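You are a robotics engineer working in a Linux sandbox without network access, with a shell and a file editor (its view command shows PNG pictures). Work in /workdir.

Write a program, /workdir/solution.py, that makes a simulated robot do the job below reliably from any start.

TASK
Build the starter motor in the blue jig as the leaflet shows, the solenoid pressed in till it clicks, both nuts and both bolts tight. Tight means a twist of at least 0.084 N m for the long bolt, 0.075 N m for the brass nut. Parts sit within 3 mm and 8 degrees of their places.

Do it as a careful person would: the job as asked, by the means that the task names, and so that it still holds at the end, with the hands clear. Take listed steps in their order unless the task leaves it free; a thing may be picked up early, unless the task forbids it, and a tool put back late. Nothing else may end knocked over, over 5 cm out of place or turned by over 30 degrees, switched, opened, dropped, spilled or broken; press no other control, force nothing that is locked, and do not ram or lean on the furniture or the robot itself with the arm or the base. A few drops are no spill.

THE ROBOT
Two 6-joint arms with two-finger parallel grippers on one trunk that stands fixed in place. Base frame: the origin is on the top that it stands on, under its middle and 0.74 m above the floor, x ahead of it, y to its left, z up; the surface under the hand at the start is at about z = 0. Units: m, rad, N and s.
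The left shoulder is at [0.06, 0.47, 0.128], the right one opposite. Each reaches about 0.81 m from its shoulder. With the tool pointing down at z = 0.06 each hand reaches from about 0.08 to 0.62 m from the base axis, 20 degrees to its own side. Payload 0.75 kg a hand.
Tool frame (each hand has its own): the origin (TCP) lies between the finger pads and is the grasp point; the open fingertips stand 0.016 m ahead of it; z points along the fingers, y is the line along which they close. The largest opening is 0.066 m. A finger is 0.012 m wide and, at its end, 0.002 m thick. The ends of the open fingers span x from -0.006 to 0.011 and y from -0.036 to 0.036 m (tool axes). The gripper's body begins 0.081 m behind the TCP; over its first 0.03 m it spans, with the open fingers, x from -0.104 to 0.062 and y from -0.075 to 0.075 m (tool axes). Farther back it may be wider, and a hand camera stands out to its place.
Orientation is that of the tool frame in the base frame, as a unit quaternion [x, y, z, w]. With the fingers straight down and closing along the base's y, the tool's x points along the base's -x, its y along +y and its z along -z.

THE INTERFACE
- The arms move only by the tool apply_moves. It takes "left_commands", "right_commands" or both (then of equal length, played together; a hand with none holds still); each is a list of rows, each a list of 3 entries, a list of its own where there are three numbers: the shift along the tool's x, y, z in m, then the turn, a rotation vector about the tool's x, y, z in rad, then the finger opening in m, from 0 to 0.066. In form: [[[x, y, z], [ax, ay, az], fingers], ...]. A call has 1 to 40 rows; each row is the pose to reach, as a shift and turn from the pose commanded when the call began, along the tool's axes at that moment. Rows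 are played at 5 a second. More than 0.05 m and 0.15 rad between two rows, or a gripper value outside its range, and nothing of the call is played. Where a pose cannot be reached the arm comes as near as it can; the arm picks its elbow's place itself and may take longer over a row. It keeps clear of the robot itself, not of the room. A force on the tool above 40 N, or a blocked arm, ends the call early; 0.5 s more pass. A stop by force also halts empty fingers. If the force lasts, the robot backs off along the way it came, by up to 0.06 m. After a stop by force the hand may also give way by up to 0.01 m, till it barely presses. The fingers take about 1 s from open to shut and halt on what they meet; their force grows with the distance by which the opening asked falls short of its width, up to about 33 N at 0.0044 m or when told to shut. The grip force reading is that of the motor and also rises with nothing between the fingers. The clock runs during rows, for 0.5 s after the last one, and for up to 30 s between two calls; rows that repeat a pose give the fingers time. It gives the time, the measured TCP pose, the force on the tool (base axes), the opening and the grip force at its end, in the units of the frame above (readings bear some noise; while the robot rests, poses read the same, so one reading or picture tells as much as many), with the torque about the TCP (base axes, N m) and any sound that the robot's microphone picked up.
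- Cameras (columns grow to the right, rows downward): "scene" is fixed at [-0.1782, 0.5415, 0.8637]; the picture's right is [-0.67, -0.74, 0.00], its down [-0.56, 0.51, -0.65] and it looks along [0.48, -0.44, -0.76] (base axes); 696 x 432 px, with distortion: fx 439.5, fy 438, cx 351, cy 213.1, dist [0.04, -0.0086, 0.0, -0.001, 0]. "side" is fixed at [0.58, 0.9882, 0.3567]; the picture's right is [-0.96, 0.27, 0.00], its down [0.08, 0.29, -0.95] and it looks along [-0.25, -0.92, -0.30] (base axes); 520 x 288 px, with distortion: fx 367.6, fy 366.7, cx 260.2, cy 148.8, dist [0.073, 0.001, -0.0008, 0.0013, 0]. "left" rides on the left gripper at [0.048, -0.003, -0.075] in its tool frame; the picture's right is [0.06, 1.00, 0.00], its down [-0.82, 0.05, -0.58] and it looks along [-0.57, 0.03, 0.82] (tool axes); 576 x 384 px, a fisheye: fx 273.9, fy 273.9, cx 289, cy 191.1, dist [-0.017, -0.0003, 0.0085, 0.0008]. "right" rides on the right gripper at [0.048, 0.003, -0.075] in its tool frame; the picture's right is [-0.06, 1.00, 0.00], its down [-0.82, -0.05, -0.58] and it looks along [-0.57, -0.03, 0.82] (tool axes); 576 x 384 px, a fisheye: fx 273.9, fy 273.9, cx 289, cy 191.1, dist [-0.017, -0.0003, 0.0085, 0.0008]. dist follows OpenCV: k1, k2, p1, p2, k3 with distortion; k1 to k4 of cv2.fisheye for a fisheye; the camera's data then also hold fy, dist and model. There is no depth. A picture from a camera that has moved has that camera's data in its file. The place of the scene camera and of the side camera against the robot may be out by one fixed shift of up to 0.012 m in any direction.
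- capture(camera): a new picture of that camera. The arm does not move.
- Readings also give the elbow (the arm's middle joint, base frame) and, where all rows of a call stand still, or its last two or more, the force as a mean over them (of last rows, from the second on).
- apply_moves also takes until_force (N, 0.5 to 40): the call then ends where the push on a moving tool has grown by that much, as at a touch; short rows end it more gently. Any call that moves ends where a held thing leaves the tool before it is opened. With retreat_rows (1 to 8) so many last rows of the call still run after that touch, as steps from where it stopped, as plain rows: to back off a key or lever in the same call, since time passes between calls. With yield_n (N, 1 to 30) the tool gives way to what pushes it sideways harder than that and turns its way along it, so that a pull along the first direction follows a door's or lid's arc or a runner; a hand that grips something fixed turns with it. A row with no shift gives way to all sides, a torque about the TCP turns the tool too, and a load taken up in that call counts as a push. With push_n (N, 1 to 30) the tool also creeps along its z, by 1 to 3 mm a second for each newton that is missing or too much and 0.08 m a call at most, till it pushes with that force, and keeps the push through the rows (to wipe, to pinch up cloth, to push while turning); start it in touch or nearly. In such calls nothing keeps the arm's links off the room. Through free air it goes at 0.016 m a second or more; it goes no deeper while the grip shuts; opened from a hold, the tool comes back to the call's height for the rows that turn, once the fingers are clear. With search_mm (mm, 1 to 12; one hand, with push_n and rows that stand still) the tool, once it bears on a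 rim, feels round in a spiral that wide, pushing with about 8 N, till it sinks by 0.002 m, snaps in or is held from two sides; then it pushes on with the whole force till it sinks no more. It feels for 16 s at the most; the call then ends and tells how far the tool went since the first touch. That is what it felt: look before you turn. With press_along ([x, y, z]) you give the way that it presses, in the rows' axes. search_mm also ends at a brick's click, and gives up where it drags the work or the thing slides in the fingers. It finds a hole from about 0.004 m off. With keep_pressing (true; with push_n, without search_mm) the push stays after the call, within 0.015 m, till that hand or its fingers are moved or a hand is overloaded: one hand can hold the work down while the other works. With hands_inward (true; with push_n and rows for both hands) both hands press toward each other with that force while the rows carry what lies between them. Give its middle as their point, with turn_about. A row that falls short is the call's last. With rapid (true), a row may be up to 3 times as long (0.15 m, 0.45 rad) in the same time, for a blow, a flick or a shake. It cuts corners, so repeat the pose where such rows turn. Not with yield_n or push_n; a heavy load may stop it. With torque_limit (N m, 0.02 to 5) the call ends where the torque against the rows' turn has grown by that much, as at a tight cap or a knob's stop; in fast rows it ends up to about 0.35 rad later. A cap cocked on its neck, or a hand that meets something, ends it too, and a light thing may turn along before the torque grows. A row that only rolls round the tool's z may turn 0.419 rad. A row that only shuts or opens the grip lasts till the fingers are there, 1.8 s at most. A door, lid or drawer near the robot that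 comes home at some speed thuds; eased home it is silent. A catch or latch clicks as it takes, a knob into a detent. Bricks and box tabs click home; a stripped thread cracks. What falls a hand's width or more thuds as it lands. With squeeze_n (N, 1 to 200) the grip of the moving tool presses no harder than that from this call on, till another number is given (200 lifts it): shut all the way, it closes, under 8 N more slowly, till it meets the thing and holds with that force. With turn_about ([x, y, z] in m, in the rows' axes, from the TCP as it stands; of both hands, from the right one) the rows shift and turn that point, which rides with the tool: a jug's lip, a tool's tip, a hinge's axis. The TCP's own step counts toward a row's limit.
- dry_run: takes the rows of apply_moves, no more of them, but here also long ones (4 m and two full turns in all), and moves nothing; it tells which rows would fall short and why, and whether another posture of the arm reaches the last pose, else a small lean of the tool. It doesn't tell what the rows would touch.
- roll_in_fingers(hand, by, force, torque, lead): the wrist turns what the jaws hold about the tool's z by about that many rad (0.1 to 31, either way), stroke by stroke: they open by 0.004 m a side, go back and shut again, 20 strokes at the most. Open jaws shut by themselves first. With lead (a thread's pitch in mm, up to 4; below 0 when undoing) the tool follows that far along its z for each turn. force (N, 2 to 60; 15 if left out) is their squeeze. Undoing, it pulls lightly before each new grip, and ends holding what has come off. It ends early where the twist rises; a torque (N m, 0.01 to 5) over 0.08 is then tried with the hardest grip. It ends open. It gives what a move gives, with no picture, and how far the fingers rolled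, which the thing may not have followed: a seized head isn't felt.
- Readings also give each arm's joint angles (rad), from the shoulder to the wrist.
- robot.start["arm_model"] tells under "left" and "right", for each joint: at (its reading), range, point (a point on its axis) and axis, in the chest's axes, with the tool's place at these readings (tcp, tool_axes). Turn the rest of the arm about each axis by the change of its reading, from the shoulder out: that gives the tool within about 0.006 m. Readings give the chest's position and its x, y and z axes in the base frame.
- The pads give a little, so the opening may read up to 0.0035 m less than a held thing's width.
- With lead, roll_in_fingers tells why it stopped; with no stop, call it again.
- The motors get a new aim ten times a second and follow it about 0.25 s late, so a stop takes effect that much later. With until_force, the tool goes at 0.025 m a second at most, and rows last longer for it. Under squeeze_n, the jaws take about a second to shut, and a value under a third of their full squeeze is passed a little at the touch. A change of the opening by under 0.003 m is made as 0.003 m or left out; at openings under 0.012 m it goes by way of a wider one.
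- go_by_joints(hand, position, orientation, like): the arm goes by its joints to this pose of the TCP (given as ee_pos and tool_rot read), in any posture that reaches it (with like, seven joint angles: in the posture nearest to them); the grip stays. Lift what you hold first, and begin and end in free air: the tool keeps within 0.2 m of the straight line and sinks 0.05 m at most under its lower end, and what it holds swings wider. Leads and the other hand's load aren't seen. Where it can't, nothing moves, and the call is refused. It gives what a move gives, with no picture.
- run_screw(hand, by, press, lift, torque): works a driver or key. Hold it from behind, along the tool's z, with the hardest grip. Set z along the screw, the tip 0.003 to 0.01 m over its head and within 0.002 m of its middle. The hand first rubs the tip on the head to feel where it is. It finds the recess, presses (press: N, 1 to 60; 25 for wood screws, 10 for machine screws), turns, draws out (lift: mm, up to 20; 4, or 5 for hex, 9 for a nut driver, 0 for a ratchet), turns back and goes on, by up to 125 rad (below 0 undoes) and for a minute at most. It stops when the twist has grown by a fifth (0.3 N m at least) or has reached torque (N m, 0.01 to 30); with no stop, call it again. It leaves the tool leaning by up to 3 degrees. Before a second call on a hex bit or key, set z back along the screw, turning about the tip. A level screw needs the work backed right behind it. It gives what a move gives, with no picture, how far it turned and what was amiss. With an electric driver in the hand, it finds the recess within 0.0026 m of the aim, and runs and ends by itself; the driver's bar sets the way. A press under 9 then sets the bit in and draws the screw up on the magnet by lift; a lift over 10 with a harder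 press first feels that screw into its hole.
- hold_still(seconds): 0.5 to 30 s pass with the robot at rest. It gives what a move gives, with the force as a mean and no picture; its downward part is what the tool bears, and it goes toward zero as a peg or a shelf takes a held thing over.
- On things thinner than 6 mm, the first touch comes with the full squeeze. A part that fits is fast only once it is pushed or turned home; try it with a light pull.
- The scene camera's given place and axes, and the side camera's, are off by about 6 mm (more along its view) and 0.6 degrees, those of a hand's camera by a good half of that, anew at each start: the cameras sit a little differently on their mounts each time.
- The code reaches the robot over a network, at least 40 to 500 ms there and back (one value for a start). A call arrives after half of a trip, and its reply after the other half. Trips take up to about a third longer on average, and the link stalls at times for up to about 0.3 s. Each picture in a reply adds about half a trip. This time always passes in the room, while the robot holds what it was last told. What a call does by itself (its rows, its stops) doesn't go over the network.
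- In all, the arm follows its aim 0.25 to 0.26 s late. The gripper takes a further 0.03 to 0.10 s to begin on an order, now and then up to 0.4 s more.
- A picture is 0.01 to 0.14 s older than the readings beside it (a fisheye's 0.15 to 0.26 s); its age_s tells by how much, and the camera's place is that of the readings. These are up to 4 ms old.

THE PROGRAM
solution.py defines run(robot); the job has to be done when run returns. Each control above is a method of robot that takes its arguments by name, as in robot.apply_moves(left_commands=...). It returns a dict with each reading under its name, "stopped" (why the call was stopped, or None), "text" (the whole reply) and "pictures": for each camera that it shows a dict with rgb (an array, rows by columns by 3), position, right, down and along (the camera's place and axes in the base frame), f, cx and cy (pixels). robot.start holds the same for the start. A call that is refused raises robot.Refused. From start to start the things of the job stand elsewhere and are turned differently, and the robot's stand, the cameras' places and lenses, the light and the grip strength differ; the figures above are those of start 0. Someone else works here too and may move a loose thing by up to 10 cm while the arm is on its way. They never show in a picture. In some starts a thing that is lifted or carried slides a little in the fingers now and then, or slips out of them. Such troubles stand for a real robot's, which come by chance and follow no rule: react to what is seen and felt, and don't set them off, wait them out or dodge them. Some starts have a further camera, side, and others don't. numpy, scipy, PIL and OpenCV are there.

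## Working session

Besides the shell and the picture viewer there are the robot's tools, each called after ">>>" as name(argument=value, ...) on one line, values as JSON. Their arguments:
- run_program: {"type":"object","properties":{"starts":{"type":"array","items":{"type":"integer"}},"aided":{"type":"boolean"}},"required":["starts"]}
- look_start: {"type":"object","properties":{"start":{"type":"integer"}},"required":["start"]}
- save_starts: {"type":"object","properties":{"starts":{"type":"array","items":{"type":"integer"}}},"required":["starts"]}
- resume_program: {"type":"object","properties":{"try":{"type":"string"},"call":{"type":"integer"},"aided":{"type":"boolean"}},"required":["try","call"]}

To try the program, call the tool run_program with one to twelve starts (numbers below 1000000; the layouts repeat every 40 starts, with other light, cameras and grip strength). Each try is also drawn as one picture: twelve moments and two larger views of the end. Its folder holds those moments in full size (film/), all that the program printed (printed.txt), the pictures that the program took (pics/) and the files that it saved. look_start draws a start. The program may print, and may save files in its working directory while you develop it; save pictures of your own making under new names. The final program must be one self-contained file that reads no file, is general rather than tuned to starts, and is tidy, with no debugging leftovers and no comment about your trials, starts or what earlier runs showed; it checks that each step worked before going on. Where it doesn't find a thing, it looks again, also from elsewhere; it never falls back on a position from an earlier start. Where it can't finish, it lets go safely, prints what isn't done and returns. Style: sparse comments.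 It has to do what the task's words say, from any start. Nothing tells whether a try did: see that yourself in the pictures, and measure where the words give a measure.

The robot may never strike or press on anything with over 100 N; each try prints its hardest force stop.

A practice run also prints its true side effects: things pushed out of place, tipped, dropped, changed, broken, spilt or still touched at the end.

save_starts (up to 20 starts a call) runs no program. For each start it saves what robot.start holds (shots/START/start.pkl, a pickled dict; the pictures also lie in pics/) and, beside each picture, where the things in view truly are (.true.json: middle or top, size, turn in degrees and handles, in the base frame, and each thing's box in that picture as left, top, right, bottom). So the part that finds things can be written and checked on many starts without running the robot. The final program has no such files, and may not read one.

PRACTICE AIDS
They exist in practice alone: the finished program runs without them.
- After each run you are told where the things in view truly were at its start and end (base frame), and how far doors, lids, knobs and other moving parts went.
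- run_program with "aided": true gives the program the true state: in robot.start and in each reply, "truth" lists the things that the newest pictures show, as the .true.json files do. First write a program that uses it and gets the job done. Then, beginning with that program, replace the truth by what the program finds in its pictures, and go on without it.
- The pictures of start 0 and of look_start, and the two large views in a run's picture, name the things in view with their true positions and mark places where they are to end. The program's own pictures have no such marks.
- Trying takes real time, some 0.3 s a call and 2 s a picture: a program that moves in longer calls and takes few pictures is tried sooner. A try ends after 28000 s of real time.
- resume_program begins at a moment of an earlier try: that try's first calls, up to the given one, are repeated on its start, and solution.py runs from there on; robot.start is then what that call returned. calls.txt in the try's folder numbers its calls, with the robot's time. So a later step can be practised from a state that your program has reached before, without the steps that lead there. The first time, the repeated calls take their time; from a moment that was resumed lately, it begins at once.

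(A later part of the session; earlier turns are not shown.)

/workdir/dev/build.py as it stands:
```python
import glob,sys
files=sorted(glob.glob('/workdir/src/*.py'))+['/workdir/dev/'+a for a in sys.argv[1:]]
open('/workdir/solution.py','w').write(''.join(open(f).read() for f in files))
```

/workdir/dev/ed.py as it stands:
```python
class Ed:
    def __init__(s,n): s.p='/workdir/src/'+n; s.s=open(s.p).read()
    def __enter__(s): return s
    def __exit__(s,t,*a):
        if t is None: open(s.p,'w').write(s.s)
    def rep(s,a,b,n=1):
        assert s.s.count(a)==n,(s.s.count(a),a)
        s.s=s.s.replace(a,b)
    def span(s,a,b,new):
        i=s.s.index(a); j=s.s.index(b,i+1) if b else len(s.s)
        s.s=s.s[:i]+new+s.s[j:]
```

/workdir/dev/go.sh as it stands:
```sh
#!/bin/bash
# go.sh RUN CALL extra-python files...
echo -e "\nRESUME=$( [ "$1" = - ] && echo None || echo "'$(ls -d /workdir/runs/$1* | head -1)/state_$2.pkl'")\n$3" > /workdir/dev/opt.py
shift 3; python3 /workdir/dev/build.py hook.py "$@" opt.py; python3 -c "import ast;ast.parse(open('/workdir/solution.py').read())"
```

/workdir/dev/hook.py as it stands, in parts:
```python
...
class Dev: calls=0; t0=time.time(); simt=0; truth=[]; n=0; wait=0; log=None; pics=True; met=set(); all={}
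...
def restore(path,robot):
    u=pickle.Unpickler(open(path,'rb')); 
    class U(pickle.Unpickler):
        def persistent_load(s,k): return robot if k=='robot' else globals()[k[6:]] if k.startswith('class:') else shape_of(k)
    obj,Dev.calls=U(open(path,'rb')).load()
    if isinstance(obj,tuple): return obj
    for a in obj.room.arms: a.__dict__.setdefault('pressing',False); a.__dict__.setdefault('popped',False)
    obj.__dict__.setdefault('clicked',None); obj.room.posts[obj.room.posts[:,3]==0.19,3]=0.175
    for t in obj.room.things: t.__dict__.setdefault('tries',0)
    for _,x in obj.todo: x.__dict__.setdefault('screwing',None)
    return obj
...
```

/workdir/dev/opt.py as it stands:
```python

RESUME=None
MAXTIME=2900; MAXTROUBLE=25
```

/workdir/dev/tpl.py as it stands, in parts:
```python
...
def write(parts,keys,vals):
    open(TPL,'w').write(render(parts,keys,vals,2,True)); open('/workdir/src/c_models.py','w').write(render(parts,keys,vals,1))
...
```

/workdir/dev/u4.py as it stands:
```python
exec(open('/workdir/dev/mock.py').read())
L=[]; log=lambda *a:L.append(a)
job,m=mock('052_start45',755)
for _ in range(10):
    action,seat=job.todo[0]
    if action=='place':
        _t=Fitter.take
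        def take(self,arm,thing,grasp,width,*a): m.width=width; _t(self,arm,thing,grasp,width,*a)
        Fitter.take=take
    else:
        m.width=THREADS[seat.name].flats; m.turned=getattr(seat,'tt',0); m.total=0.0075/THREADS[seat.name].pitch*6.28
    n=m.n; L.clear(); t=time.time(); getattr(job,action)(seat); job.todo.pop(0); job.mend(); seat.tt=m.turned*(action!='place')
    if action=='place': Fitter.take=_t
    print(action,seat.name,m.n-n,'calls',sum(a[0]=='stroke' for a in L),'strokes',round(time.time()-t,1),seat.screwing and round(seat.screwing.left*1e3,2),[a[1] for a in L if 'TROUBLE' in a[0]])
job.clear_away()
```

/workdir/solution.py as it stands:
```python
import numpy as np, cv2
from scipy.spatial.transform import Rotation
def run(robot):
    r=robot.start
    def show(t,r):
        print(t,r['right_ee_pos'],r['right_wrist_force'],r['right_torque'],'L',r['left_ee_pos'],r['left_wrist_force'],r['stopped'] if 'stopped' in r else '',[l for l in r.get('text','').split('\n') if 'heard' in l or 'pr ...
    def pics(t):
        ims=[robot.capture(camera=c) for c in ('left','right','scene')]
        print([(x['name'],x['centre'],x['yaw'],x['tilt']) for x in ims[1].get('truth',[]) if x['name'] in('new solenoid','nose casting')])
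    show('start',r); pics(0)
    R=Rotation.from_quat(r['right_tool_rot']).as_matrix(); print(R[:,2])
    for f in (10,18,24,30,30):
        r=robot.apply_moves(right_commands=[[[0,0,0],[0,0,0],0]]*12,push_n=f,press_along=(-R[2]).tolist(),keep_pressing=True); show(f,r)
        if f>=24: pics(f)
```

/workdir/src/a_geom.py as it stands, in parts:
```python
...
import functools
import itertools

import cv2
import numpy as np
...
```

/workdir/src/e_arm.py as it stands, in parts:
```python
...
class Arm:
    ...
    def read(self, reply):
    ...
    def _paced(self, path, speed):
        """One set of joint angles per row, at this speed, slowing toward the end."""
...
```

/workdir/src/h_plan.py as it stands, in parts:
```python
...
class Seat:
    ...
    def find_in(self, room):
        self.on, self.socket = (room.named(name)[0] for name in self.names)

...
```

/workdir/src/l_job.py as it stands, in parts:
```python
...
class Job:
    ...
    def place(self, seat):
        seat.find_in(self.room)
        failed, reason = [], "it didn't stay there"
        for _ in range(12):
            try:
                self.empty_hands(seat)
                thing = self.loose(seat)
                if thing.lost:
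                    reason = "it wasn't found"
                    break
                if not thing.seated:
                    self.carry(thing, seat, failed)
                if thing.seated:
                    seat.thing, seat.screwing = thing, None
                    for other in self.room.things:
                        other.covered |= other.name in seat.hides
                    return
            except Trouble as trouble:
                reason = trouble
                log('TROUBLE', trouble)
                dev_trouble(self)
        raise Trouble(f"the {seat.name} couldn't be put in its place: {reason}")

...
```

```bash
cd /workdir; cat src/f_room.py; grep -h "snap\|click\|pop" runs/053*/log.txt runs/054*/log.txt | grep reply | cut -c1-400 | head -20
```

```text
# ---------------------------------------------------------------- the room and routes through it

POSTS = np.array([(0, 0, 0.03, 0.065), *[(-0.17 * z, 0, z, 0.045) for z in np.arange(0.09, 0.7, 0.05)],
                  *[(0.06, y, z, r) for y in (-0.47, 0.47) for z, r in ((-0.13, 0.175), (0.05, 0.085), (0.11, 0.08))]])
HAND_BALLS = np.array([(0, 0, -0.01, 0.04), (0, 0.03, -0.05, 0.04), (0, -0.03, -0.05, 0.04), (0, 0.05, -0.095, 0.04),
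                       (0, -0.05, -0.095, 0.04), (0.04, 0, -0.085, 0.035), (-0.065, 0, -0.125, 0.06),
                       (0, 0, -0.14, 0.05), (0, 0, -0.2, 0.055)])
UPPER_ARM = np.array([(0, 0, 0.19), (0, 0, 0.25), (0, 0, 0.3)])
LOWER_ARM = np.array([(0, 0, z) for z in np.linspace(0, 0.3, 7)])
LINK_RADIUS = 0.06
PAD, PAD_HALF, TIP = 0.0014, 0.007, 0.0178


class Thing:
    def __init__(self, name, T, lost=False):
        self.name, self.shape, self.T, self.lost = name, shape_of(name), T, lost
        self.seated = self.covered = self.examined = False
        self.tries = 0

    @property
    def middle(self):
        return apply(self.T, self.shape.middle)


def thinned(points, size):
    return points[np.unique(np.floor(points / size), axis=0, return_index=True)[1]]


@functools.cache
def finger_points():
    shape = shape_of('fingerp')
    points = np.r_[shape.points, shape.skin]
    tip = points[:, 2] > -0.008
    pad = [(x, y, z) for x in np.linspace(PAD - PAD_HALF, PAD + PAD_HALF, 5) for y in (0, 0.003) for z in TIP - np.arange(3) * 0.0035]
    return np.r_[pad, thinned(points[tip], 0.0035), thinned(points[~tip], 0.009)]


def hand_points(gap):
    """Points on the hand in the tool's axes, each with the room that it needs."""
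    finger, palm = finger_points() + gap / 2 * EY, shape_of('palm').skin
    return np.r_[finger, finger * [1, -1, 1], palm], np.r_[np.zeros(2 * len(finger)), np.full(len(palm), 0.006)]


def link_points(frames):
    return np.concatenate([apply(frames[1], UPPER_ARM), apply(frames[2], LOWER_ARM)], -2)


class Room:
    """Both arms and all that is known to stand around them."""

    def __init__(self, robot):
        self.robot, self.things, self.sounds = robot, [], []
        self.arms = [Arm(robot, name, self.sounds) for name in ('left', 'right')]
        self.floor, self.wall = 0.155, np.array([1, 0, 0, 0.68])
        self.posts, self.errors, self.rng = POSTS, np.zeros(42), np.random.default_rng(0)

    @property
    def latched(self):
        """Whether a catch was heard to take, and not to pop out since."""
        return bool(self.sounds) and self.sounds[-1] != 'pop'

    def other(self, arm):
        return self.arms[arm is self.arms[0]]

    def named(self, name):
        return [t for t in self.things if t.name == name]

    def learn(self, views):
        """Fits the joints' zeros, both ends of each arm and the trunk's place to the true tool poses of these views."""
        prior = np.repeat([0.012, 0.035, 0.003, 0.003, 0.003, 0.004] * 2, 3)
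        prior = np.r_[prior, 0.02, 0.02, 0.001, 0.001, 0.001, 0.05] ** -2
        for arm in self.arms:
            arm.forget()
        for _ in range(3):
            H, b = np.diag(prior), -prior * self.errors
            for view in views:
                arm, A = view.arm, np.zeros((6, 42))
                frames, first = arm.frames(view.q), 18 * self.arms.index(arm)
                back = inv(frames[-1])
                A[:, first:first + 18] = np.c_[jacobian(frames), adjoint(back @ arm.base), np.eye(6)]
                A[:, 36:], miss = adjoint(back), untwist(back @ view.tool.T)
                weight = np.linalg.inv(view.tool.spread + np.diag([0.0007] * 3 + [0.003] * 3) ** 2)
                weight /= max(1, miss @ weight @ miss / 30) ** 0.5
                H, b = H + A.T @ weight @ A, b + A.T @ weight @ miss
            self.errors += np.linalg.solve(H, b)
            trunk = twist(self.errors[36:])
            for arm, x in zip(self.arms, self.errors[:36].reshape(2, 18)):
                arm.base = arm.fitted = trunk @ arm.shoulder @ twist(x[6:12])
                arm.zero, arm.tip = x[:6].copy(), twist(x[12:])
        self.posts = np.c_[apply(trunk, POSTS[:, :3]), POSTS[:, 3]]

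    def balls(self, arm, q):
        """The arm at q, with what it holds, as rows of x, y, z and radius."""
        frames = arm.frames(q)
        joints = link_points(frames)
        balls = [np.c_[joints, np.full(len(joints), LINK_RADIUS)],
                 np.c_[apply(frames[-1], HAND_BALLS[:, :3]), HAND_BALLS[:, 3]]]
        if arm.held:
            balls.append([[*apply(frames[-1] @ arm.grip, arm.held.shape.middle), arm.held.shape.radius]])
        return np.concatenate(balls)

    def clearance(self, arm, q, gap, most=0.02, skip=(), balls=None, load=True):
        """The free room around the arm in each of the postures q, up to most."""
        frames = arm.frames(np.atleast_2d(q))
        points, radii = hand_points(gap)
        if arm.held and load:
            skin = apply(arm.grip, thinned(arm.held.shape.skin, 0.008))
            points, radii = np.r_[points, skin], np.r_[radii, np.zeros(len(skin))]
        points = np.concatenate([apply(frames[-1], points), link_points(frames)], 1).astype('f4')
        radii = np.r_[radii, np.full(points.shape[1] - len(radii), LINK_RADIUS)].astype('f4')
        free = np.minimum(np.minimum(points[..., 2] - self.floor, self.wall[3] - points @ self.wall[:3]) - radii, most).min(1)
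        other = self.other(arm)
        balls = np.r_[self.posts, self.balls(other, other.q) if balls is None else balls]
        coarse = np.concatenate([apply(frames[-1], HAND_BALLS[:, :3]), link_points(frames)], 1)
        sizes = np.r_[HAND_BALLS[:, 3], np.full(coarse.shape[1] - len(HAND_BALLS), LINK_RADIUS)]
        near = np.linalg.norm(coarse[:, :, None] - balls[:, :3], axis=-1) - sizes[:, None] - balls[:, 3]
        for ball in np.flatnonzero(near.min((0, 1)) < most + 0.1):
            k = np.flatnonzero(near[..., ball].min(1) < most + 0.1)
            away = np.linalg.norm(points[k] - balls[ball, :3].astype('f4'), axis=-1) - radii - balls[ball, 3]
            free[k] = np.minimum(free[k], away.min(1))
        low, high = points.min(1) - LINK_RADIUS - most, points.max(1) + LINK_RADIUS + most
        for thing in self.things:
            shape, middle = thing.shape, thing.middle
            k = np.flatnonzero(((middle + shape.radius > low) & (middle - shape.radius < high)).all(1) & (free > -0.004))
            if thing is arm.held or thing in skip or thing.covered or thing.lost or not len(k):
                continue
            local = apply(inv(thing.T).astype('f4'), points[k])
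            rough = np.maximum(shape.low.astype('f4') - local, local - shape.high.astype('f4')).max(-1) - radii
            i, j = np.nonzero(rough < free[k, None])
            if len(i):
                np.minimum.at(free, k[i], shape.distance(local[i, j], most + radii[j].max()) - radii[j])
        return free

    def lift(self, thing):
        """How far a thing has to rise to come out of whatever it stands in."""
        near = [t for t in self.things if t is not thing and not t.lost and norm(t.middle - thing.middle) < 0.2]
        skin = apply(thing.T, thinned(thing.shape.skin, 0.004))
        for rise in np.arange(0.02, 0.14, 0.005):
            if all(t.shape.distance(apply(inv(t.T), skin + rise * EZ), 0.005).min() > 0.004 for t in near):
                break
        return rise + 0.01

    def route(self, arm, goal, level, margin=0.02):
        """A joint path to the goal that keeps clear of everything; if level, the tool keeps its slant."""
        gap, ends = max(arm.gap, arm.opening) if not arm.held else arm.gap, np.array([arm.q, goal])
        tight = self.clearance(arm, ends, gap, margin)
        tools = arm.frames(ends)[-1]

        def levelled(q):
            if not level:
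                return q
            T = arm.frames(q)[-1]
            up = T[:, :3, :3] @ tools[1, 2, :3]
            T[:, :3, :3] = Rotation.from_rotvec(unit(np.cross(up, EZ)) * np.arccos(np.clip(up[:, 2:], -1, 1))).as_matrix() @ T[:, :3, :3]
            return np.clip(arm.solve(T), JOINT_LOW + 0.02, JOINT_HIGH - 0.02)

        def passes(q):
            T = arm.frames(q)[-1]
            away = np.linalg.norm(T[:, None, :3, 3] - tools[:, :3, 3], axis=-1)
            need = np.minimum((np.minimum(0.7 * tight, tight - 0.002) + 0.2 * away).min(1), margin - 1e-4)
            return (self.clearance(arm, q, gap, margin) >= need) & ((T[:, 2, :3] @ tools[1, 2, :3] > 0.99) | (not level))

        def leg(a, b):
            """The postures from a to b, or None if that way isn't free."""
            q = levelled(np.linspace(a, b, int(np.abs((b - a) * [1, 1, 1, 0.5, 0.5, 0.3]).max() / 0.03) + 2))
            smooth = np.abs(np.diff(np.r_[[a], q, [b]], axis=0)).max() < 0.4
            return q if smooth and (len(q) < 8 or passes(q[2::4]).all()) and passes(q).all() else None

        nodes, known = ends, {(0, 1): leg(*ends)}
        if known[0, 1] is not None:
            return np.r_[known[0, 1], [goal]]
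        for spread in (0.3, 0.6, 1.0, 1.0):
            share = np.clip(self.rng.uniform(-0.3, 1.3, (60, 1)), 0, 1)
            fresh = ends[0] + share * (ends[1] - ends[0]) + self.rng.normal(0, spread, (60, 6)) * [0.3, 0.3, 0.4, 0.3, 0.4, 0.3]
            fresh[:, 1] -= spread * self.rng.uniform(0, 0.7, 60)
            exits = [arm.solve(shift(z=up) @ T @ shift(z=-back)) for T in tools
                     for up, back in ((0, 0.06 * spread), (0.1 * spread, 0.1 * spread), (0.15 * spread, 0))]
            fresh = levelled(np.clip(np.r_[fresh, exits], JOINT_LOW + 0.05, JOINT_HIGH - 0.05))
            nodes = np.r_[nodes, fresh[passes(fresh)]]
            cost = np.linalg.norm((nodes[:, None] - nodes) * [1, 1, 1, 0.5, 0.5, 0.3], axis=-1) ** 1.1 + 0.05
            for _ in range(60):
                for (i, j), way in known.items():
                    cost[i, j] = cost[j, i] = 0 if way is None else cost[i, j]
                before = dijkstra(cost, indices=0, return_predecessors=True)[1]
                if before[1] < 0:
                    break
                path = [1]
                while path[0]:
                    path.insert(0, before[path[0]])
                for pair in zip(path, path[1:]):
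                    if pair not in known:
                        known[pair] = leg(*nodes[list(pair)])
                    if known[pair] is None:
                        break
                else:
                    return np.concatenate([known[pair] for pair in zip(path, path[1:])] + [[goal]])
        if level:
            return self.route(arm, goal, False, margin)
        raise Trouble(f'no free way for the {arm.name} arm')

    def travel(self, arm, goal, first=True):
        """Takes the arm to a posture, once more and slowly if it is stopped; if it comes first, the other one makes way."""
        other, speed = self.other(arm), 0.22 / (1 + arm.load / 8)
        for near, pace in ((0.01, speed), (0.08, speed / 3), (0.08, None)):
            if np.abs(goal - arm.q).max() < near:
                return
            if not pace:
                raise Trouble(f'the {arm.name} arm was stopped on its way')
            if arm.adrift and self.clearance(arm, arm.q, arm.gap, 0.01)[0] > 0.008:
                with contextlib.suppress(Trouble):
                    arm.find_aim()
            level = bool(arm.held) and arm.tool[2, :3] @ arm.frames(goal)[-1][2, :3] > 0.985
            try:
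                path = self.route(arm, goal, level)
            except Trouble:
                if not first or other.pressing:
                    raise
                self.park(other, False)
                path = self.route(arm, goal, level)
            if all(arm.follow(piece, pace) for piece in np.array_split(path, 2 if arm.held and len(path) > 12 else 1)):
                return

    def visit(self, arm, postures, balls=None):
        """Brings the open hand to the first of these postures that has room; tells whether it could."""
        batches = np.array_split(postures, len(postures) // 25 + 1)
        free = (q[self.clearance(arm, q, OPEN, 0.03, balls=balls) > 0.025] for q in batches if len(q))
        for q in itertools.islice((q[0] for q in free if len(q)), 4):
            with contextlib.suppress(Trouble):
                self.travel(arm, q, balls is None)
                return True
        return False

    def rise(self, arm):
        """Lifts a low hand straight up or back, where it has room for that."""
        for T in (shift(z=0.1) @ arm.tool, shift(z=0.05) @ arm.tool @ shift(z=-0.05), arm.tool @ shift(z=-0.06)):
            with contextlib.suppress(Trouble):
                if arm.tool[2, 3] > 0.18 or self.clearance(arm, arm.line(T)[1:], arm.gap, 0.005).min() > 0.002 and arm.go(T):
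                    return

    def park(self, arm, first=True):
        self.travel(arm, np.array([-0.2 * arm.side, -0.45, 1.9, 0, 1.3, 0]), first)

    def make_way(self, arm, postures):
        """Parks the other arm if it stands near any of these postures."""
        other = self.other(arm)
        theirs, mine = self.balls(other, other.q), np.concatenate([self.balls(arm, q) for q in postures])
        apart = np.linalg.norm(mine[:, None, :3] - theirs[:, :3], axis=-1) - mine[:, 3:] - theirs[:, 3]
        if apart.min() < 0.03 and not other.pressing:
            self.park(other, False)
[734 1134s]   reply apply_moves None heard: snap
[679 1037s]   reply apply_moves None heard: snap
[667 1071s]   reply apply_moves None heard: snap
[662 970s]   reply apply_moves None heard: snap
[678 1075s]   reply apply_moves None heard: snap
[722 1159s]   reply apply_moves None heard: pop
[730 1173s]   reply apply_moves None heard: snap
[676 1083s]   reply apply_moves None heard: snapgrep: runs/054*/log.txt: No such file or directory
```

```bash
cd /workdir; ls runs | tail -14; cat runs/*/log.txt | grep -o "heard:.*" | cut -c1-120 | sort | uniq -c | sort -rn | head -20; cat runs/*/log.txt | grep reply | grep -i "click\|snap\|pop" | grep -v heard | cut -c1-300 | head; cat dev/off.py
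```

```text
052_start47
052_start50
052_start51
052_start54
052_start63
053_start103
053_start120
053_start122
053_start81
053_start84
053_start86
053_start87
053_start91
054_start103
     12 heard: snap
      8 heard: thud
      2 heard: pop
      1 heard: thud, thud, thud, thud
      1 heard: thud | stops so far: 5, the hardest at 52 N
      1 heard: thud | stops so far: 4 | stopped in row 3 (right hand): the held thing left the tool; the commanded pose is now t
      1 heard: thud | stops so far: 4
      1 heard: thud | stops so far: 1, the hardest at 40 N
      1 heard: thud | stopped in row 5 (right hand): the held thing left the tool; the commanded pose is now the measured one
      1 heard: snap | stops so far: 4, the hardest at 40 N
      1 heard: snap | stops so far: 1, the hardest at 47 N | stopped in row 19 (right hand): the force on the tool passed its li
import sys,os,glob
sys.path.insert(0,'/workdir/dev')
exec(open('/workdir/dev/lib.py').read())
os.chdir('/workdir/tmp')
exec(open('/workdir/dev/hook.py').read())
log=lambda *a: print(*[f'{x:.2f}' if isinstance(x,float) else x for x in a])
def load(run,call): return restore(glob.glob(f'/workdir/runs/{run}*/state_{call}.pkl')[0],None)
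```

```bash
cd /workdir; cat src/h_plan.py src/g_look.py
```

```text
# ---------------------------------------------------------------- choosing grasps

BACK, HOVER = 0.055, 0.018
AZIMUTHS = np.arange(0, 360, 15)
TILTS = (0, 10, 20, 30, 40, 50, 60, 75, 90)
PICKING = ((0, 0.02, 0), (0, 0.012, 0.2), (0, 0.007, 0.6), (0.002, 0.012, 1.0), (0.002, 0.007, 1.4), (0.005, 0.012, 1.8))


class Pinch:
    """A band of a part (mm) for the fingers to close on, along its y turned by one of these angles."""

    def __init__(self, low, high, width, at=(0, 0), angles=AZIMUTHS, tilt=90, cost=0.0):
        self.low, self.high, self.width, self.at = low * MM, high * MM, width * MM, np.array(at) * MM
        self.angles, self.tilt, self.cost = angles, tilt, cost

    def tool(self, tilt, flip):
        along = np.clip((self.high - self.low) / 2, 0.003, 0.008)
        height = self.low + along * np.cos(tilt) + PAD_HALF * abs(np.sin(tilt))
        return shift(*self.at, height) @ rz(flip) @ ry(tilt) @ DOWN @ shift(-PAD, 0, along - TIP)


class Part:
    def __init__(self, weight, pinches, keyed=False, stands=True):
        self.weight, self.keyed, self.stands = weight, keyed, stands
        kinds = [(pinch, tilt, flip) for pinch in pinches for flip in ((0, np.pi) if pinch.at.any() else (0,))
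                 for tilt in sorted({*TILTS, *np.negative(TILTS)}) if abs(tilt) <= pinch.tilt]
        self.pinches = [kind[0] for kind in kinds]
        self.picking = [way for way in PICKING if way[0] < pinches[0].high - pinches[0].low - 0.0035]
        self.tools = spin(2, AZIMUTHS * DEG)[:, None] @ [pinch.tool(tilt * DEG, flip) for pinch, tilt, flip in kinds]
        self.widths = np.tile([pinch.width for pinch in self.pinches], (len(AZIMUTHS), 1))
        self.merit = np.array([np.where(np.isin(AZIMUTHS, pinch.angles), -pinch.cost - abs(tilt) / 50, -np.inf)
                               for pinch, tilt, _ in kinds]).T


SIXTHS, ASKEW = range(0, 360, 60), range(15, 360, 30)
PARTS = {
    'nose': Part(3, [Pinch(55, 66.6, 18.3, (0, 39.6), [270], 30), Pinch(55, 66.6, 6.1, (0, 33.5), [45, 60, 75, 90, 105, 120, 135], 30, 0.3)], keyed=True),
    'pinion': Part(2, [Pinch(63, 76, 25.8), Pinch(42, 56, 39.2, cost=0.5)]),
    'ring': Part(0.5, [Pinch(14, 25, 60, tilt=40)]),
    'carrier': Part(1, [Pinch(67.7, 76, 32.1, (-7.6, 0), [90, 210, 330], 50), Pinch(56, 65, 43.8, cost=0.5)], stands=False),
    'planet': Part(0.2, [Pinch(4, 12, 18, tilt=40)]),
    'bearing': Part(0.3, [Pinch(3, 10.5, 21, tilt=40)]),
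    'armature': Part(4, [Pinch(91, 107, 27.8), Pinch(52, 70, 44.4, cost=0.5)], stands=False),
    'barrel': Part(5.7, [Pinch(73, 90, 2.5, (0, 31.3), tilt=40)]),
    'plunger': Part(1.3, [Pinch(29, 44, 21.8)]),
    'solenoid': Part(6, [Pinch(47, 63, 53), Pinch(38, 54, 53, cost=0.1)], keyed=True),
    'brushes': Part(0.5, [Pinch(3, 11.6, 55.6, angles=[45, 135, 225, 315], tilt=50)], keyed=True),
    'cover': Part(0.7, [Pinch(27, 37.5, 20.2, tilt=50)], keyed=True),
    'nut': Part(0.1, [Pinch(3, 9, 12.8, angles=SIXTHS, tilt=40), Pinch(3, 9, 12.8, angles=ASKEW, tilt=40, cost=0.5)]),
    'bolt': Part(0.2, [Pinch(127.5, 134, 10.4, angles=SIXTHS, tilt=50), Pinch(127.5, 134, 10.4, angles=ASKEW, tilt=50, cost=0.5)],
                 stands=False),
}


LIFT = 0.03
REGRASP = 1.5
ANCHORS = [(0.19, 0), *[(x, side * y) for x, y in ((0.2, 0.16), (0.36, 0.2), (0.32, 0.34), (0.46, 0.1), (0.48, 0.33))
                        for side in (1, -1)]]


class Seat:
    """Where a part goes, in mm on another one: the heights at which to line it up, and how far it may slide home alone."""

    def __init__(self, name, on, place, gates, drop=0, slop=2.5, through=None, hides=()):
        self.name, self.place, self.gates = name, np.array(place) * MM, np.array(gates) * MM
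        self.slop, self.hides, self.names = slop * MM, hides, (on, through or on)
        self.ways = [(height * MM, 0.006, height / 12) for height in range(0, drop + 1, 3)]
        self.on = self.socket = self.thing = self.screwing = None
        self.yaw = 0.0

    def find_in(self, room):
        self.on, self.socket = (room.named(name)[0] for name in self.names)

    def at(self, height):
        """The part's pose at this height over the seat; high up it is in line with what it has to pass through."""
        T = upright(self.on.T) @ pose(self.place + height * EZ) @ rz(self.yaw)
        if height > self.gates[0] - 0.03:
            T[:2, 3] = apply(upright(self.socket.T), self.place)[:2]
        return T


def reachable(arm, tools, rise):
    """How easily the arm reaches these tool poses and those behind and above them: 0 at best, -inf if not at all."""
    q = arm.solve(np.array([tools, tools @ shift(z=-BACK), shift(z=rise) @ tools]))
    reach = slack(q).min(0)
    return np.where((reach > 0.03) & (np.abs(q - q[0]).max((0, -1)) < 0.9), np.minimum(reach / 0.25 - 1, 0), -np.inf)


def rate(room, arm, tools, widths, rise, ways, skip=(), wanted=True, least=0.0003):
    """Rates tool poses, each with the best of the (height, spare opening, cost) ways that leave the hand room."""
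    score = np.where(wanted, reachable(arm, tools, rise), -np.inf)
    roomy, chosen = np.full(score.shape, -np.inf), np.zeros((*score.shape, 2))
    for height, spare, cost in ways:
        for width in np.unique(widths):
            k = np.isfinite(score) & (widths == width) & (roomy < -cost)
            if k.any():
                free = np.full(k.sum(), 0.004)
                for back in (0, 0.015, 0.035, BACK):
                    live = free > least
                    if live.any():
                        q = arm.solve(shift(z=height) @ tools[k][live] @ shift(z=-back))
                        free[live] = np.minimum(free[live], room.clearance(
                            arm, q, min(width + spare, OPEN), 0.004, skip, np.zeros((0, 4)), load=False))
                merit = np.where(free > least, free / 0.004 - 1 - cost, -np.inf)
                chosen[k] = np.where((merit > roomy[k])[:, None], (height, spare), chosen[k])
                roomy[k] = np.maximum(roomy[k], merit)
    return score + roomy, chosen


def has_room(room, arm, tool, width, ways):
    return np.isfinite(rate(room, arm, tool[None], np.array([width]), 0.01, ways, least=-0.001)[0][0])


def swing(thing, T, tools):
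    """The cost of the part's weight turning it about the fingers' closing line."""
    lever = apply(T, thing.shape.centre) - (tools @ (PAD, 0, 0.01, 1))[..., :3]
    return (PARTS[thing.name].weight * (np.cross(lever, EZ) * tools[..., :3, 1]).sum(-1) / 0.06) ** 2


def roll_of(q):
    return q[..., 5] - q[..., 0]


def free_spots(room, thing, radius):
    """Places on the bench with room for the part, from one side to the other."""
    grid = np.stack(np.meshgrid(np.arange(0.14, 0.6, 0.01), np.arange(-0.45, 0.46, 0.01)), -1).reshape(-1, 2)
    taken = np.concatenate([apply(t.T, t.shape.skin[:400])[:, :2] for t in room.things if t is not thing])
    free = np.minimum(cKDTree(taken).query(grid)[0],
                      (np.linalg.norm(grid[:, None] - room.posts[:, :2], axis=-1) - room.posts[:, 3]).min(1)) - radius
    merit = np.where(free > 0.015, np.minimum(free, 0.07), -1) - 0.35 * np.linalg.norm(grid - np.array(ANCHORS)[:, None], axis=-1)
    return thinned(grid[merit.argmax(1)], 0.05)


class Plan:
    """The ways to bring a part to its seat: at once, or by setting it down to take it anew."""

    def __init__(self, room, thing, seat):
        self.room, self.thing, self.seat, self.part = room, thing, seat, PARTS[thing.name]
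        for arm in room.arms:
            arm.forget()
        seat.yaw, self.lift = 0.0, room.lift(thing)
        self.seats = np.array([rate(room, arm, seat.at(0) @ self.part.tools, self.part.widths, seat.gates[0] + HOVER, seat.ways,
                                    [thing], np.isfinite(self.part.merit) | (not self.part.keyed))[0] for arm in room.arms])
        self.seat_rolls = np.array([roll_of(arm.solve(seat.at(0) @ self.part.tools)) for arm in room.arms])
        self.rests = None

    def grasps(self, T, lift=LIFT, wanted=True, least=0.0003):
        """Rates every grasp of both arms for the part at this pose."""
        part, was = self.part, self.thing.T
        self.thing.T, held = T, [arm.held for arm in self.room.arms]
        for arm in self.room.arms:
            arm.held = None
        scores, ways = zip(*(rate(self.room, arm, T @ part.tools, part.widths, lift, part.picking,
                                  wanted=np.isfinite(part.merit) & wanted, least=least) for arm in self.room.arms))
        for arm, thing in zip(self.room.arms, held):
            arm.held = thing
        self.thing.T = was
        return np.array(scores) - swing(self.thing, T, T @ part.tools), np.array(ways)

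    def straight_in(self, T):
        """Rates every grasp for the way from this pose to the seat."""
        rolls = np.array([roll_of(arm.solve(T @ self.part.tools)) for arm in self.room.arms])
        if self.part.keyed:
            return self.part.merit + self.seats - 0.04 * (rolls - self.seat_rolls) ** 2
        return self.part.merit + (self.seats[:, None] - 0.04 * (rolls[:, :, None] - self.seat_rolls[:, None]) ** 2).max(2)

    def lay_out(self):
        """Lists poses in which to set the part down, and rates grasps there by reach alone."""
        thing, part, shape = self.thing, self.part, self.thing.shape
        attitudes = [shape.resting(EZ)] * part.stands
        up = next((-arm.grip[2, :3] for arm in self.room.arms if arm.held is thing), thing.T[2, :3])
        for up in (up, unit(up * [1, 1, 0] + 1e-3 * EX)):
            rest = shape.resting(up)
            if 1 < lean_of(rest) < 2.4 and len(attitudes) == part.stands:
                attitudes.append(rest)
        self.rests, tables = [], []
        for rest in attitudes:
            tools = rest @ part.tools
            lowest = np.array([[(hand_points(width + 0.012)[0] @ T[2, :3]).min() + T[2, 3] for T, width in zip(*row)]
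                               for row in zip(tools, part.widths)])
            k = np.isfinite(part.merit) & (lowest > -0.003)
            radius = np.linalg.norm(apply(rest, shape.skin)[:, :2], axis=1).max()
            for spot in free_spots(self.room, thing, radius):
                for yaw in np.arange(12) * np.pi / 6:
                    T, table = shift(*spot) @ rz(yaw), np.full((2, *k.shape), -np.inf, 'f4')
                    table[:, k] = [reachable(arm, T @ tools[k], LIFT) - swing(thing, rest, tools[k]) for arm in self.room.arms]
                    self.rests.append(T @ rest)
                    tables.append(table)
        self.rests, self.tables = np.array(self.rests), np.array(tables)
        self.checked = np.zeros(len(tables), bool)
        self.last_leg = np.array([(table + self.straight_in(T)).max() for T, table in zip(self.rests, tables)])

    def best_rest(self, arrival):
        """The best pose to set the part down in, given the rating of the way to each; with its rating."""
        if self.rests is None:
            self.lay_out()
        for _ in range(12):
            onward = (self.tables + self.last_leg[:, None, None, None]).max(0) + self.part.merit - REGRASP
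            score = arrival() + np.maximum(self.last_leg, (self.tables + onward).max((1, 2, 3))) - REGRASP
            n = score.argmax()
            if self.checked[n] or not np.isfinite(score[n]):
                return n, score[n]
            self.tables[n], self.checked[n] = self.grasps(self.rests[n], LIFT, np.isfinite(self.tables[n]).any(0))[0], True
            self.last_leg[n] = (self.tables[n] + self.straight_in(self.rests[n])).max()
        score = np.where(self.checked, score, -np.inf)
        return score.argmax(), score.max()

    def pick(self, failed):
        """The arm, the grasp, its (height, spare opening), and whether it leads straight to the seat."""
        picks, ways = self.grasps(self.thing.T, self.lift)
        if not np.isfinite(picks).any():
            picks, ways = self.grasps(self.thing.T, self.lift, least=-0.002)
        turns = self.part.tools[..., :3, :3]
        for arm, k in failed:
            picks[self.room.arms.index(arm)] -= 0.1 + 0.7 * np.exp(4 * ((turns * turns[k]).sum((-1, -2)) - 3))
        score, direct = picks + self.straight_in(self.thing.T), True
        if score.max() < -REGRASP - 1 and np.isfinite(picks).any():
            n, worth = self.best_rest(lambda: (self.tables + picks + self.part.merit).max((1, 2, 3)))
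            if worth > score.max():
                score, direct = picks + self.part.merit + self.tables[n], False
        if not np.isfinite(score.max()):
            self.thing.lost = True
            raise Trouble(f'no grasp was found for the {self.thing.name}')
        side, *k = np.unravel_index(score.argmax(), score.shape)
        log('plan', self.room.arms[side].name, k, direct, score.max(), self.part.merit[tuple(k)], ways[side][tuple(k)] / MM)
        return self.room.arms[side], tuple(k), ways[side][tuple(k)], direct

    def reach_with(self, arm, goals, rise, ways):
        """Rates these poses of the held part for the grip that the arm has on it."""
        tools = goals @ inv(arm.grip)
        score, chosen = rate(self.room, arm, tools, np.full(len(goals), arm.width), rise, ways)
        return score - 0.04 * (roll_of(arm.solve(tools)) - roll_of(arm.q)) ** 2, chosen

    def way_in(self, arm):
        """Turns the seat to suit the present grip; gives the (height, spare opening) to let go at, if it can be reached."""
        seat = self.seat
        seat.yaw = 0.0
        yaws = np.zeros(1) if self.part.keyed else np.arange(48) * np.pi / 24
        score, ways = self.reach_with(arm, seat.at(0) @ spin(2, yaws), seat.gates[0] + HOVER, seat.ways)
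        log('insert', score.max(), ways[score.argmax()] / MM)
        seat.yaw = yaws[score.argmax()]
        return tuple(ways[score.argmax()]) if np.isfinite(score.max()) else None

    def goal_on_bench(self, arm):
        if self.rests is None:
            self.lay_out()
        arrival, ways = self.reach_with(arm, self.rests, LIFT, [(0, 0.012, 0), (0, 0.006, 0.3), (0.004, 0.006, 1.5)])
        n, worth = self.best_rest(lambda: arrival)
        n = n if np.isfinite(worth) else arrival.argmax()
        log('rest', worth, tw(self.rests[n]), self.last_leg[n], self.checked.sum())
        if not np.isfinite(arrival[n]):
            raise Trouble(f'no place was found to set the {self.thing.name} down')
        return self.rests[n], ways[n]


# ---------------------------------------------------------------- looking with the hands' cameras

def fingers_at(chain, gap):
    return [(shape_of(name), [*chain, shift(y=side * gap / 2)]) for name, side in (('fingerp', 1), ('fingerm', -1))]


class View:
    """A picture from a hand's camera, with the true pose of that hand still to be fitted."""

    def __init__(self, arm, doubt=1.0):
        self.arm, self.picture = arm, arm.picture()
        self.q, self.gap = arm.q, arm.gap
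        if arm.sighted is not None:
            doubt *= min(1.0, 0.35 + 2 * np.abs(arm.q - arm.sighted).max())
        self.tool = Guess(arm.tool, min(0.0022 * doubt, 0.0075), 0.012 * doubt, (0, 0, -0.03))
        self.camera = [self.tool, arm.mount]
        for shape, chain in fingers_at([inv(arm.mount)], self.gap):
            for solid in shape.solids:
                rim = apply(Sight.product(chain), np.concatenate([edge[0] for edge in solid.edges(4)]) * MM)
                rim = rim[unit(rim)[:, 2] > 0.15]
                if len(rim) > 2:
                    hull = cv2.convexHull(self.picture.pixels(rim).astype(np.int32))
                    cv2.fillConvexPoly(self.picture.blocked, hull, 1)
                    cv2.polylines(self.picture.blocked, [hull], True, 1, 7)


def screens_before(eye, solid, solids):
    """The solids, each a shape with a chain, that may hide a part of this one."""
    def cone(shape, chain):
        ray = apply(Sight.product(chain), shape.middle) - eye
        return unit(ray), np.arcsin(min(1, shape.radius / norm(ray))), norm(ray)

    way, width, far = cone(*solid)
    found = []
    for other in solids:
        ray, spread, away = cone(*other)
        if other is not solid and way @ ray > np.cos(width + spread) and away - other[0].radius < far + solid[0].radius:
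            found.append((away, other))
    return [other for _, other in sorted(found, key=lambda entry: entry[0])]


def sights_of(room, views, things, chains=None):
    """Sights of these things in these views; chains gives the poses of those being fitted."""
    chains, sights = chains or {}, []
    tools = {arm: arm.tool for arm in room.arms} | {view.arm: view.tool for view in views}
    chains = {arm.held: [tools[arm], arm.grip] for arm in room.arms if arm.held} | chains
    solids = {t: (t.shape, chains.get(t, [t.T])) for t in [*room.things, *things]
              if t in chains or not (t.covered or t.lost or t.name == 'leaflet')}
    for view in views:
        eye, other = Sight.product(view.camera), room.other(view.arm)
        hand = [*fingers_at([tools[other]], other.gap), (shape_of('palm'), [tools[other]])]
        for thing in things:
            shape, chain = solids[thing]
            middle = apply(inv(eye) @ Sight.product(chain), shape.middle)
            if norm(middle) < 0.42 and unit(middle)[2] > 0.4 - shape.radius / norm(middle):
                screens = screens_before(eye[:3, 3], solids[thing], [*solids.values(), *hand])
                trust = 0.15 if thing is view.arm.held and thing.name == 'bolt' else min(1, 0.2 / norm(middle)) ** 2
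                sights.append(Sight(view.picture, view.camera, shape, chain, screens, trust))
                sights[-1].thing, sights[-1].view = thing, view
    return sights


def agreement(sights, thing=None, view=None):
    """The share of the expected edges that the pictures show."""
    chosen = [s for s in sights if thing in (None, s.thing) and view in (None, s.view) and len(s.k) >= 8]
    return sum(s.match() * len(s.k) for s in chosen) / max(1, sum(len(s.k) for s in chosen))


def support(sights):
    """The edges that are there, less a share of all that are expected."""
    return sum(s.trust * (s.match() - 0.3) * len(s.k) / (s.k[-1] + 1) for s in sights if len(s.k) >= 8)


def viewpoints(arm, target, distances, rises, above=0.25):
    """Postures whose camera shows the target above the picture's middle, with the ways they look."""
    grid = np.meshgrid(np.arange(24) * np.pi / 12, np.array(rises) * DEG, distances, [0, np.pi])
    azimuth, rise, distance, roll = (a.ravel() for a in grid)
    frames = spin(2, azimuth) @ spin(1, np.pi / 2 + rise)
    frames[:, :3, 3] = target - distance[:, None] * frames[:, :3, 2]
    q = arm.solve(frames @ spin(2, roll - np.pi / 2) @ rx(-above) @ inv(arm.mount))
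    keep = slack(q) > 0.08
    return q[keep], frames[keep]


def calibrate_mount(arm, room):
    """Fits the camera's place on the hand to the fingers that it sees."""
    mount, sights = Guess(arm.mount, 0.002, 0.005), []
    for opening in (OPEN, 0.02):
        arm.set_fingers(opening)
        picture = arm.picture()
        picture.blocked[300:] = 1
        sights += [Sight(picture, [mount], *finger) for finger in fingers_at([], arm.gap)]
    hunt(sights, mount)
    fit(sights, [mount], (2.5, 1.5, 1, 0.7))
    arm.mount = mount.T
    arm.set_fingers(OPEN)


def blue_spot(picture, camera):
    """The middle of the largest patch of the jig's blue on the bench, and its area."""
    x, y = np.meshgrid(np.arange(0.1, 0.52, 0.004), np.arange(-0.35, 0.35, 0.004))
    points = np.stack([x, y, np.full(x.shape, 0.03)], -1)
    pixels = picture.pixels(apply(inv(camera), points))
    r, g, b = np.moveaxis(cv2.remap(picture.rgb, pixels.astype('f4'), None, cv2.INTER_LINEAR) + 4.0, -1, 0)
    blue = ndimage.binary_opening(picture.shows(pixels) & (b > 1.45 * r) & (b > 1.25 * g), iterations=2)
    patches, count = ndimage.label(ndimage.binary_closing(blue, iterations=4))
    if not count:
        return None, 0
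    patch = patches == np.bincount(patches[patches > 0]).argmax()
    return points[patch].mean(0), patch.sum() * 0.004 ** 2


def find_jig(room):
    """Finds the jig in the scene camera or, failing that, from the hands."""
    for arm in (None, *room.arms, None):
        if arm:
            q, _ = viewpoints(arm, np.array([0.3, 0, 0]), [0.38], [60, 75])
            room.travel(arm, q[np.abs(q - arm.q).max(1).argmin()])
        picture = arm.picture() if arm else Picture(room.robot.capture(camera='scene')['pictures']['scene'])
        place, area = blue_spot(picture, picture.given)
        if area > 0.008:
            jig = Guess(shift(*place[:2]) @ rz(-np.pi / 2), (0.015, 0.015, 0.005), (0.005, 0.005, 0.08))
            sights = [Sight(picture, [picture.given], shape_of('jig'), [jig])]
            hunt(sights, jig)
            fit(sights, [jig])
            if sights[0].match() > 0.25:
                return Thing('jig', shift(*jig.T[:2, 3]) @ rz(heading(jig.T[:3, 0])))
        if arm:
            room.park(arm)
    raise Trouble("the jig wasn't found")


def calibrate_arm(room, arm, jig, views):
    """Learns the arm's errors from four more views of the jig, in postures as unlike as can be."""
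    q, _ = viewpoints(arm, jig.middle, [0.24, 0.3], [45, 60, 75, 88])
    q = q[(room.clearance(arm, q, OPEN, 0.04) > 0.03) & (slack(q) > 0.15)]
    tried, before = [], len(views)
    while len(views) < before + 4:
        if len(tried) == 10 or not len(q):
            raise Trouble(f"the {arm.name} camera doesn't make out the jig")
        novelty = np.linalg.norm((q[:, None] - tried) * [1, 2, 2, 1, 1, 0.4], axis=-1).min(1) if tried else -np.abs(q - arm.q).max(1)
        tried.append(q[novelty.argmax()])
        room.travel(arm, tried[-1])
        view = View(arm, 2.5 if len(views) > before else 4)
        sights = sights_of(room, [view], [jig])
        hunt(sights, view.tool, 8000)
        fit(sights, [view.tool], (6, 4, 2.5, 1.5, 1, 0.7))
        if agreement(sights) > 0.35:
            views.append(view)
            room.learn(views)
```

```bash
cd /workdir; cat > tmp/p.py <<'EOF'
exec(open('/workdir/dev/ed.py').read())
with Ed('a_geom.py') as e: e.rep("import itertools\n","import itertools\nimport re\n")
with Ed('l_job.py') as e:
    e.rep("""        seat.find_in(self.room)
        failed,""","""        seat.find_in(self.room)
        if seat is self.catch:
            self.room.sounds.clear()
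        failed,""")
s=open('/workdir/dev/hook.py').read()
s=s.replace("""    for t in obj.room.things: t.__dict__""","""    if not hasattr(obj.room,'sounds'):
        obj.room.sounds=[] if any(a=='click' for a,_ in obj.todo) else ['snap']
        for a in obj.room.arms: a.sounds=obj.room.sounds
        obj.catch=next((x for a,x in obj.todo if a=='click'),obj.clicked)
    for t in obj.room.things: t.__dict__""")
s+='''
_follow=Arm.follow
def follow(self,path,speed=0.2,free=True):
    r=dict(call=Dev.calls,name=self.name,q0=self.q,a0=self.aimed,sag=self.sag,play=self.play,doubt=self.doubt,load=self.load,free=free,speed=speed,adrift=self.adrift,tail=self._paced(np.array(path),speed)[-8:],held=self.held and self.held.name)
    whole=_follow(self,path,speed,free)
    r.update(whole=whole,q1=self.q,a1=self.aimed,force=self.force)
    with open('follow.pkl','ab') as f: pickle.dump(r,f)
    return whole
Arm.follow=follow
'''
open('/workdir/dev/hook.py','w').write(s)
EOF
python3 tmp/p.py; timeout 500 python3 dev/u4.py 2>&1 | tail -20; ls runs/053_start103/state_6* runs/053_start103/state_7*; grep CHECKPOINT runs/053_start103/log.txt | sed -n 10,16p
```

```text
  File "/workdir/src/i_skills.py", line 93, in take
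    raise Trouble(f'the fingers missed the {thing.name}')
Trouble: the fingers missed the nut
Traceback (most recent call last):
  File "/workdir/dev/u4.py", line 8, in take
    def take(self,arm,thing,grasp,width,*a): m.width=width; _t(self,arm,thing,grasp,width,*a)
                                                            ~~^^^^^^^^^^^^^^^^^^^^^^^^^^^^^^^
  File "/workdir/src/i_skills.py", line 93, in take
    raise Trouble(f'the fingers missed the {thing.name}')
Trouble: the fingers missed the nut
place nut 117 calls 0 strokes 22.4 None [Trouble('the fingers missed the nut'), Trouble('the fingers missed the nut'), Trouble('the fingers missed the nut'), Trouble('the fingers missed the nut')]
tighten nut 108 calls 13 strokes 4.3 -0.5 []
place nut 37 calls 0 strokes 2.8 None []
tighten nut 104 calls 9 strokes 3.5 -0.5 []
place cover 49 calls 0 strokes 4.6 None []
place bolt 57 calls 0 strokes 4.5 None []
place bolt 55 calls 0 strokes 6.0 None []
snug bolt 100 calls 9 strokes 2.9 1.79 []
tighten bolt 313 calls 30 strokes 5.8 -0.5 []
tighten bolt 55 calls 4 strokes 2.1 -0.5 []
runs/053_start103/state_619.pkl
runs/053_start103/state_690.pkl
runs/053_start103/state_752.pkl
[518 752s] CHECKPOINT place barrel rss 376 518 real 776 wait 405 cpu 162
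[581 828s] CHECKPOINT place plunger rss 376 581 real 845 wait 469 cpu 167
[619 872s] CHECKPOINT place solenoid rss 376 619 real 880 wait 498 cpu 171
[690 954s] CHECKPOINT click solenoid rss 376 690 real 961 wait 569 cpu 181
[752 1068s] CHECKPOINT place brushes rss 376 752 real 1191 wait 797 cpu 183
[903 1296s] CHECKPOINT place nut rss 376 903 real 1376 wait 909 cpu 252
[1131 1648s] CHECKPOINT place nut rss 376 1131 real 1575 wait 1070 cpu 289
```

```bash
cd /workdir; dev/go.sh 053_start103 690 'STOP=9; MAXTROUBLE=5' x8.py
```

```text
(no output)
```

>>> resume_program(try="053_start103", call=690, aided=true)

```text
start 103: the program ran to its end; ended at 1136 s after 138 calls; force stops 2, the hardest at 50 N; side effects: none; picture: runs/055_start103/film.png
truly, at the start (base frame, m): nose casting middle [0.356, 0.33, 0.035], turned -76.0 degrees; pinion clutch middle [0.204, 0.294, 0.038], turned 121.0 degrees; ring gear middle [0.235, 0.508, 0.013], turned 88.0 degrees; planet carrier middle [0.231, 0.422, 0.015], turned -10.0 degrees; planet gear middle [0.09, 0.119, 0.006], turned -78.0 degrees; planet gear middle [0.543, 0.483, 0.006], turned -164.0 degrees; planet gear middle [0.422, 0.536, 0.006], turned -70.0 degrees; bearing plate middle [0.194, 0.117, 0.005], turned -24.0 degrees; armature middle [0.493, 0.176, 0.06], turned -55.0 degrees; magnet barrel middle [0.476, -0.262, 0.045], turned -19.0 degrees; solenoid plunger middle [0.377, -0.389, 0.022], turned 91.0 degrees; brush plate middle [0.161, -0.297, 0.009], turned -125.0 degrees; brush cover middle [0.363, -0.278, 0.02], turned -163.0 degrees; new solenoid middle [0.176, -0.039, 0.026], turned -170.0 degrees; long bolt middle [0.485, -0.053, 0.071], turned -84.0 degrees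; long bolt middle [0.491, -0.097, 0.071], turned -84.0 degrees
truly, at the end (base frame, m): nose casting middle [0.323, 0.055, 0.079], turned -90.0 degrees; pinion clutch middle [0.324, 0.069, 0.058], turned 110.0 degrees; ring gear middle [0.324, 0.069, 0.111], turned 86.0 degrees; planet carrier middle [0.324, 0.069, 0.08], turned -122.0 degrees; planet gear middle [0.324, 0.085, 0.113], turned -162.0 degrees; planet gear middle [0.31, 0.062, 0.113], turned -72.0 degrees; bearing plate middle [0.324, 0.07, 0.125], turned -8.0 degrees; armature middle [0.324, 0.07, 0.167], turned -65.0 degrees; magnet barrel middle [0.324, 0.07, 0.155], turned -58.0 degrees; solenoid plunger middle [0.325, 0.006, 0.106], turned 94.0 degrees; brush plate middle [0.325, 0.05, 0.198], turned -90.0 degrees; brush cover middle [0.363, -0.278, 0.02], turned -163.0 degrees; new solenoid middle [0.325, 0.006, 0.153], turned -89.0 degrees; long bolt middle [0.485, -0.053, 0.071], turned -84.0 degrees; long bolt middle [0.491, -0.097, 0.071], turned -84.0 degrees; brass nut middle [0.341, 0.004, 0.198], turned -111.0 degrees
built 1136
```

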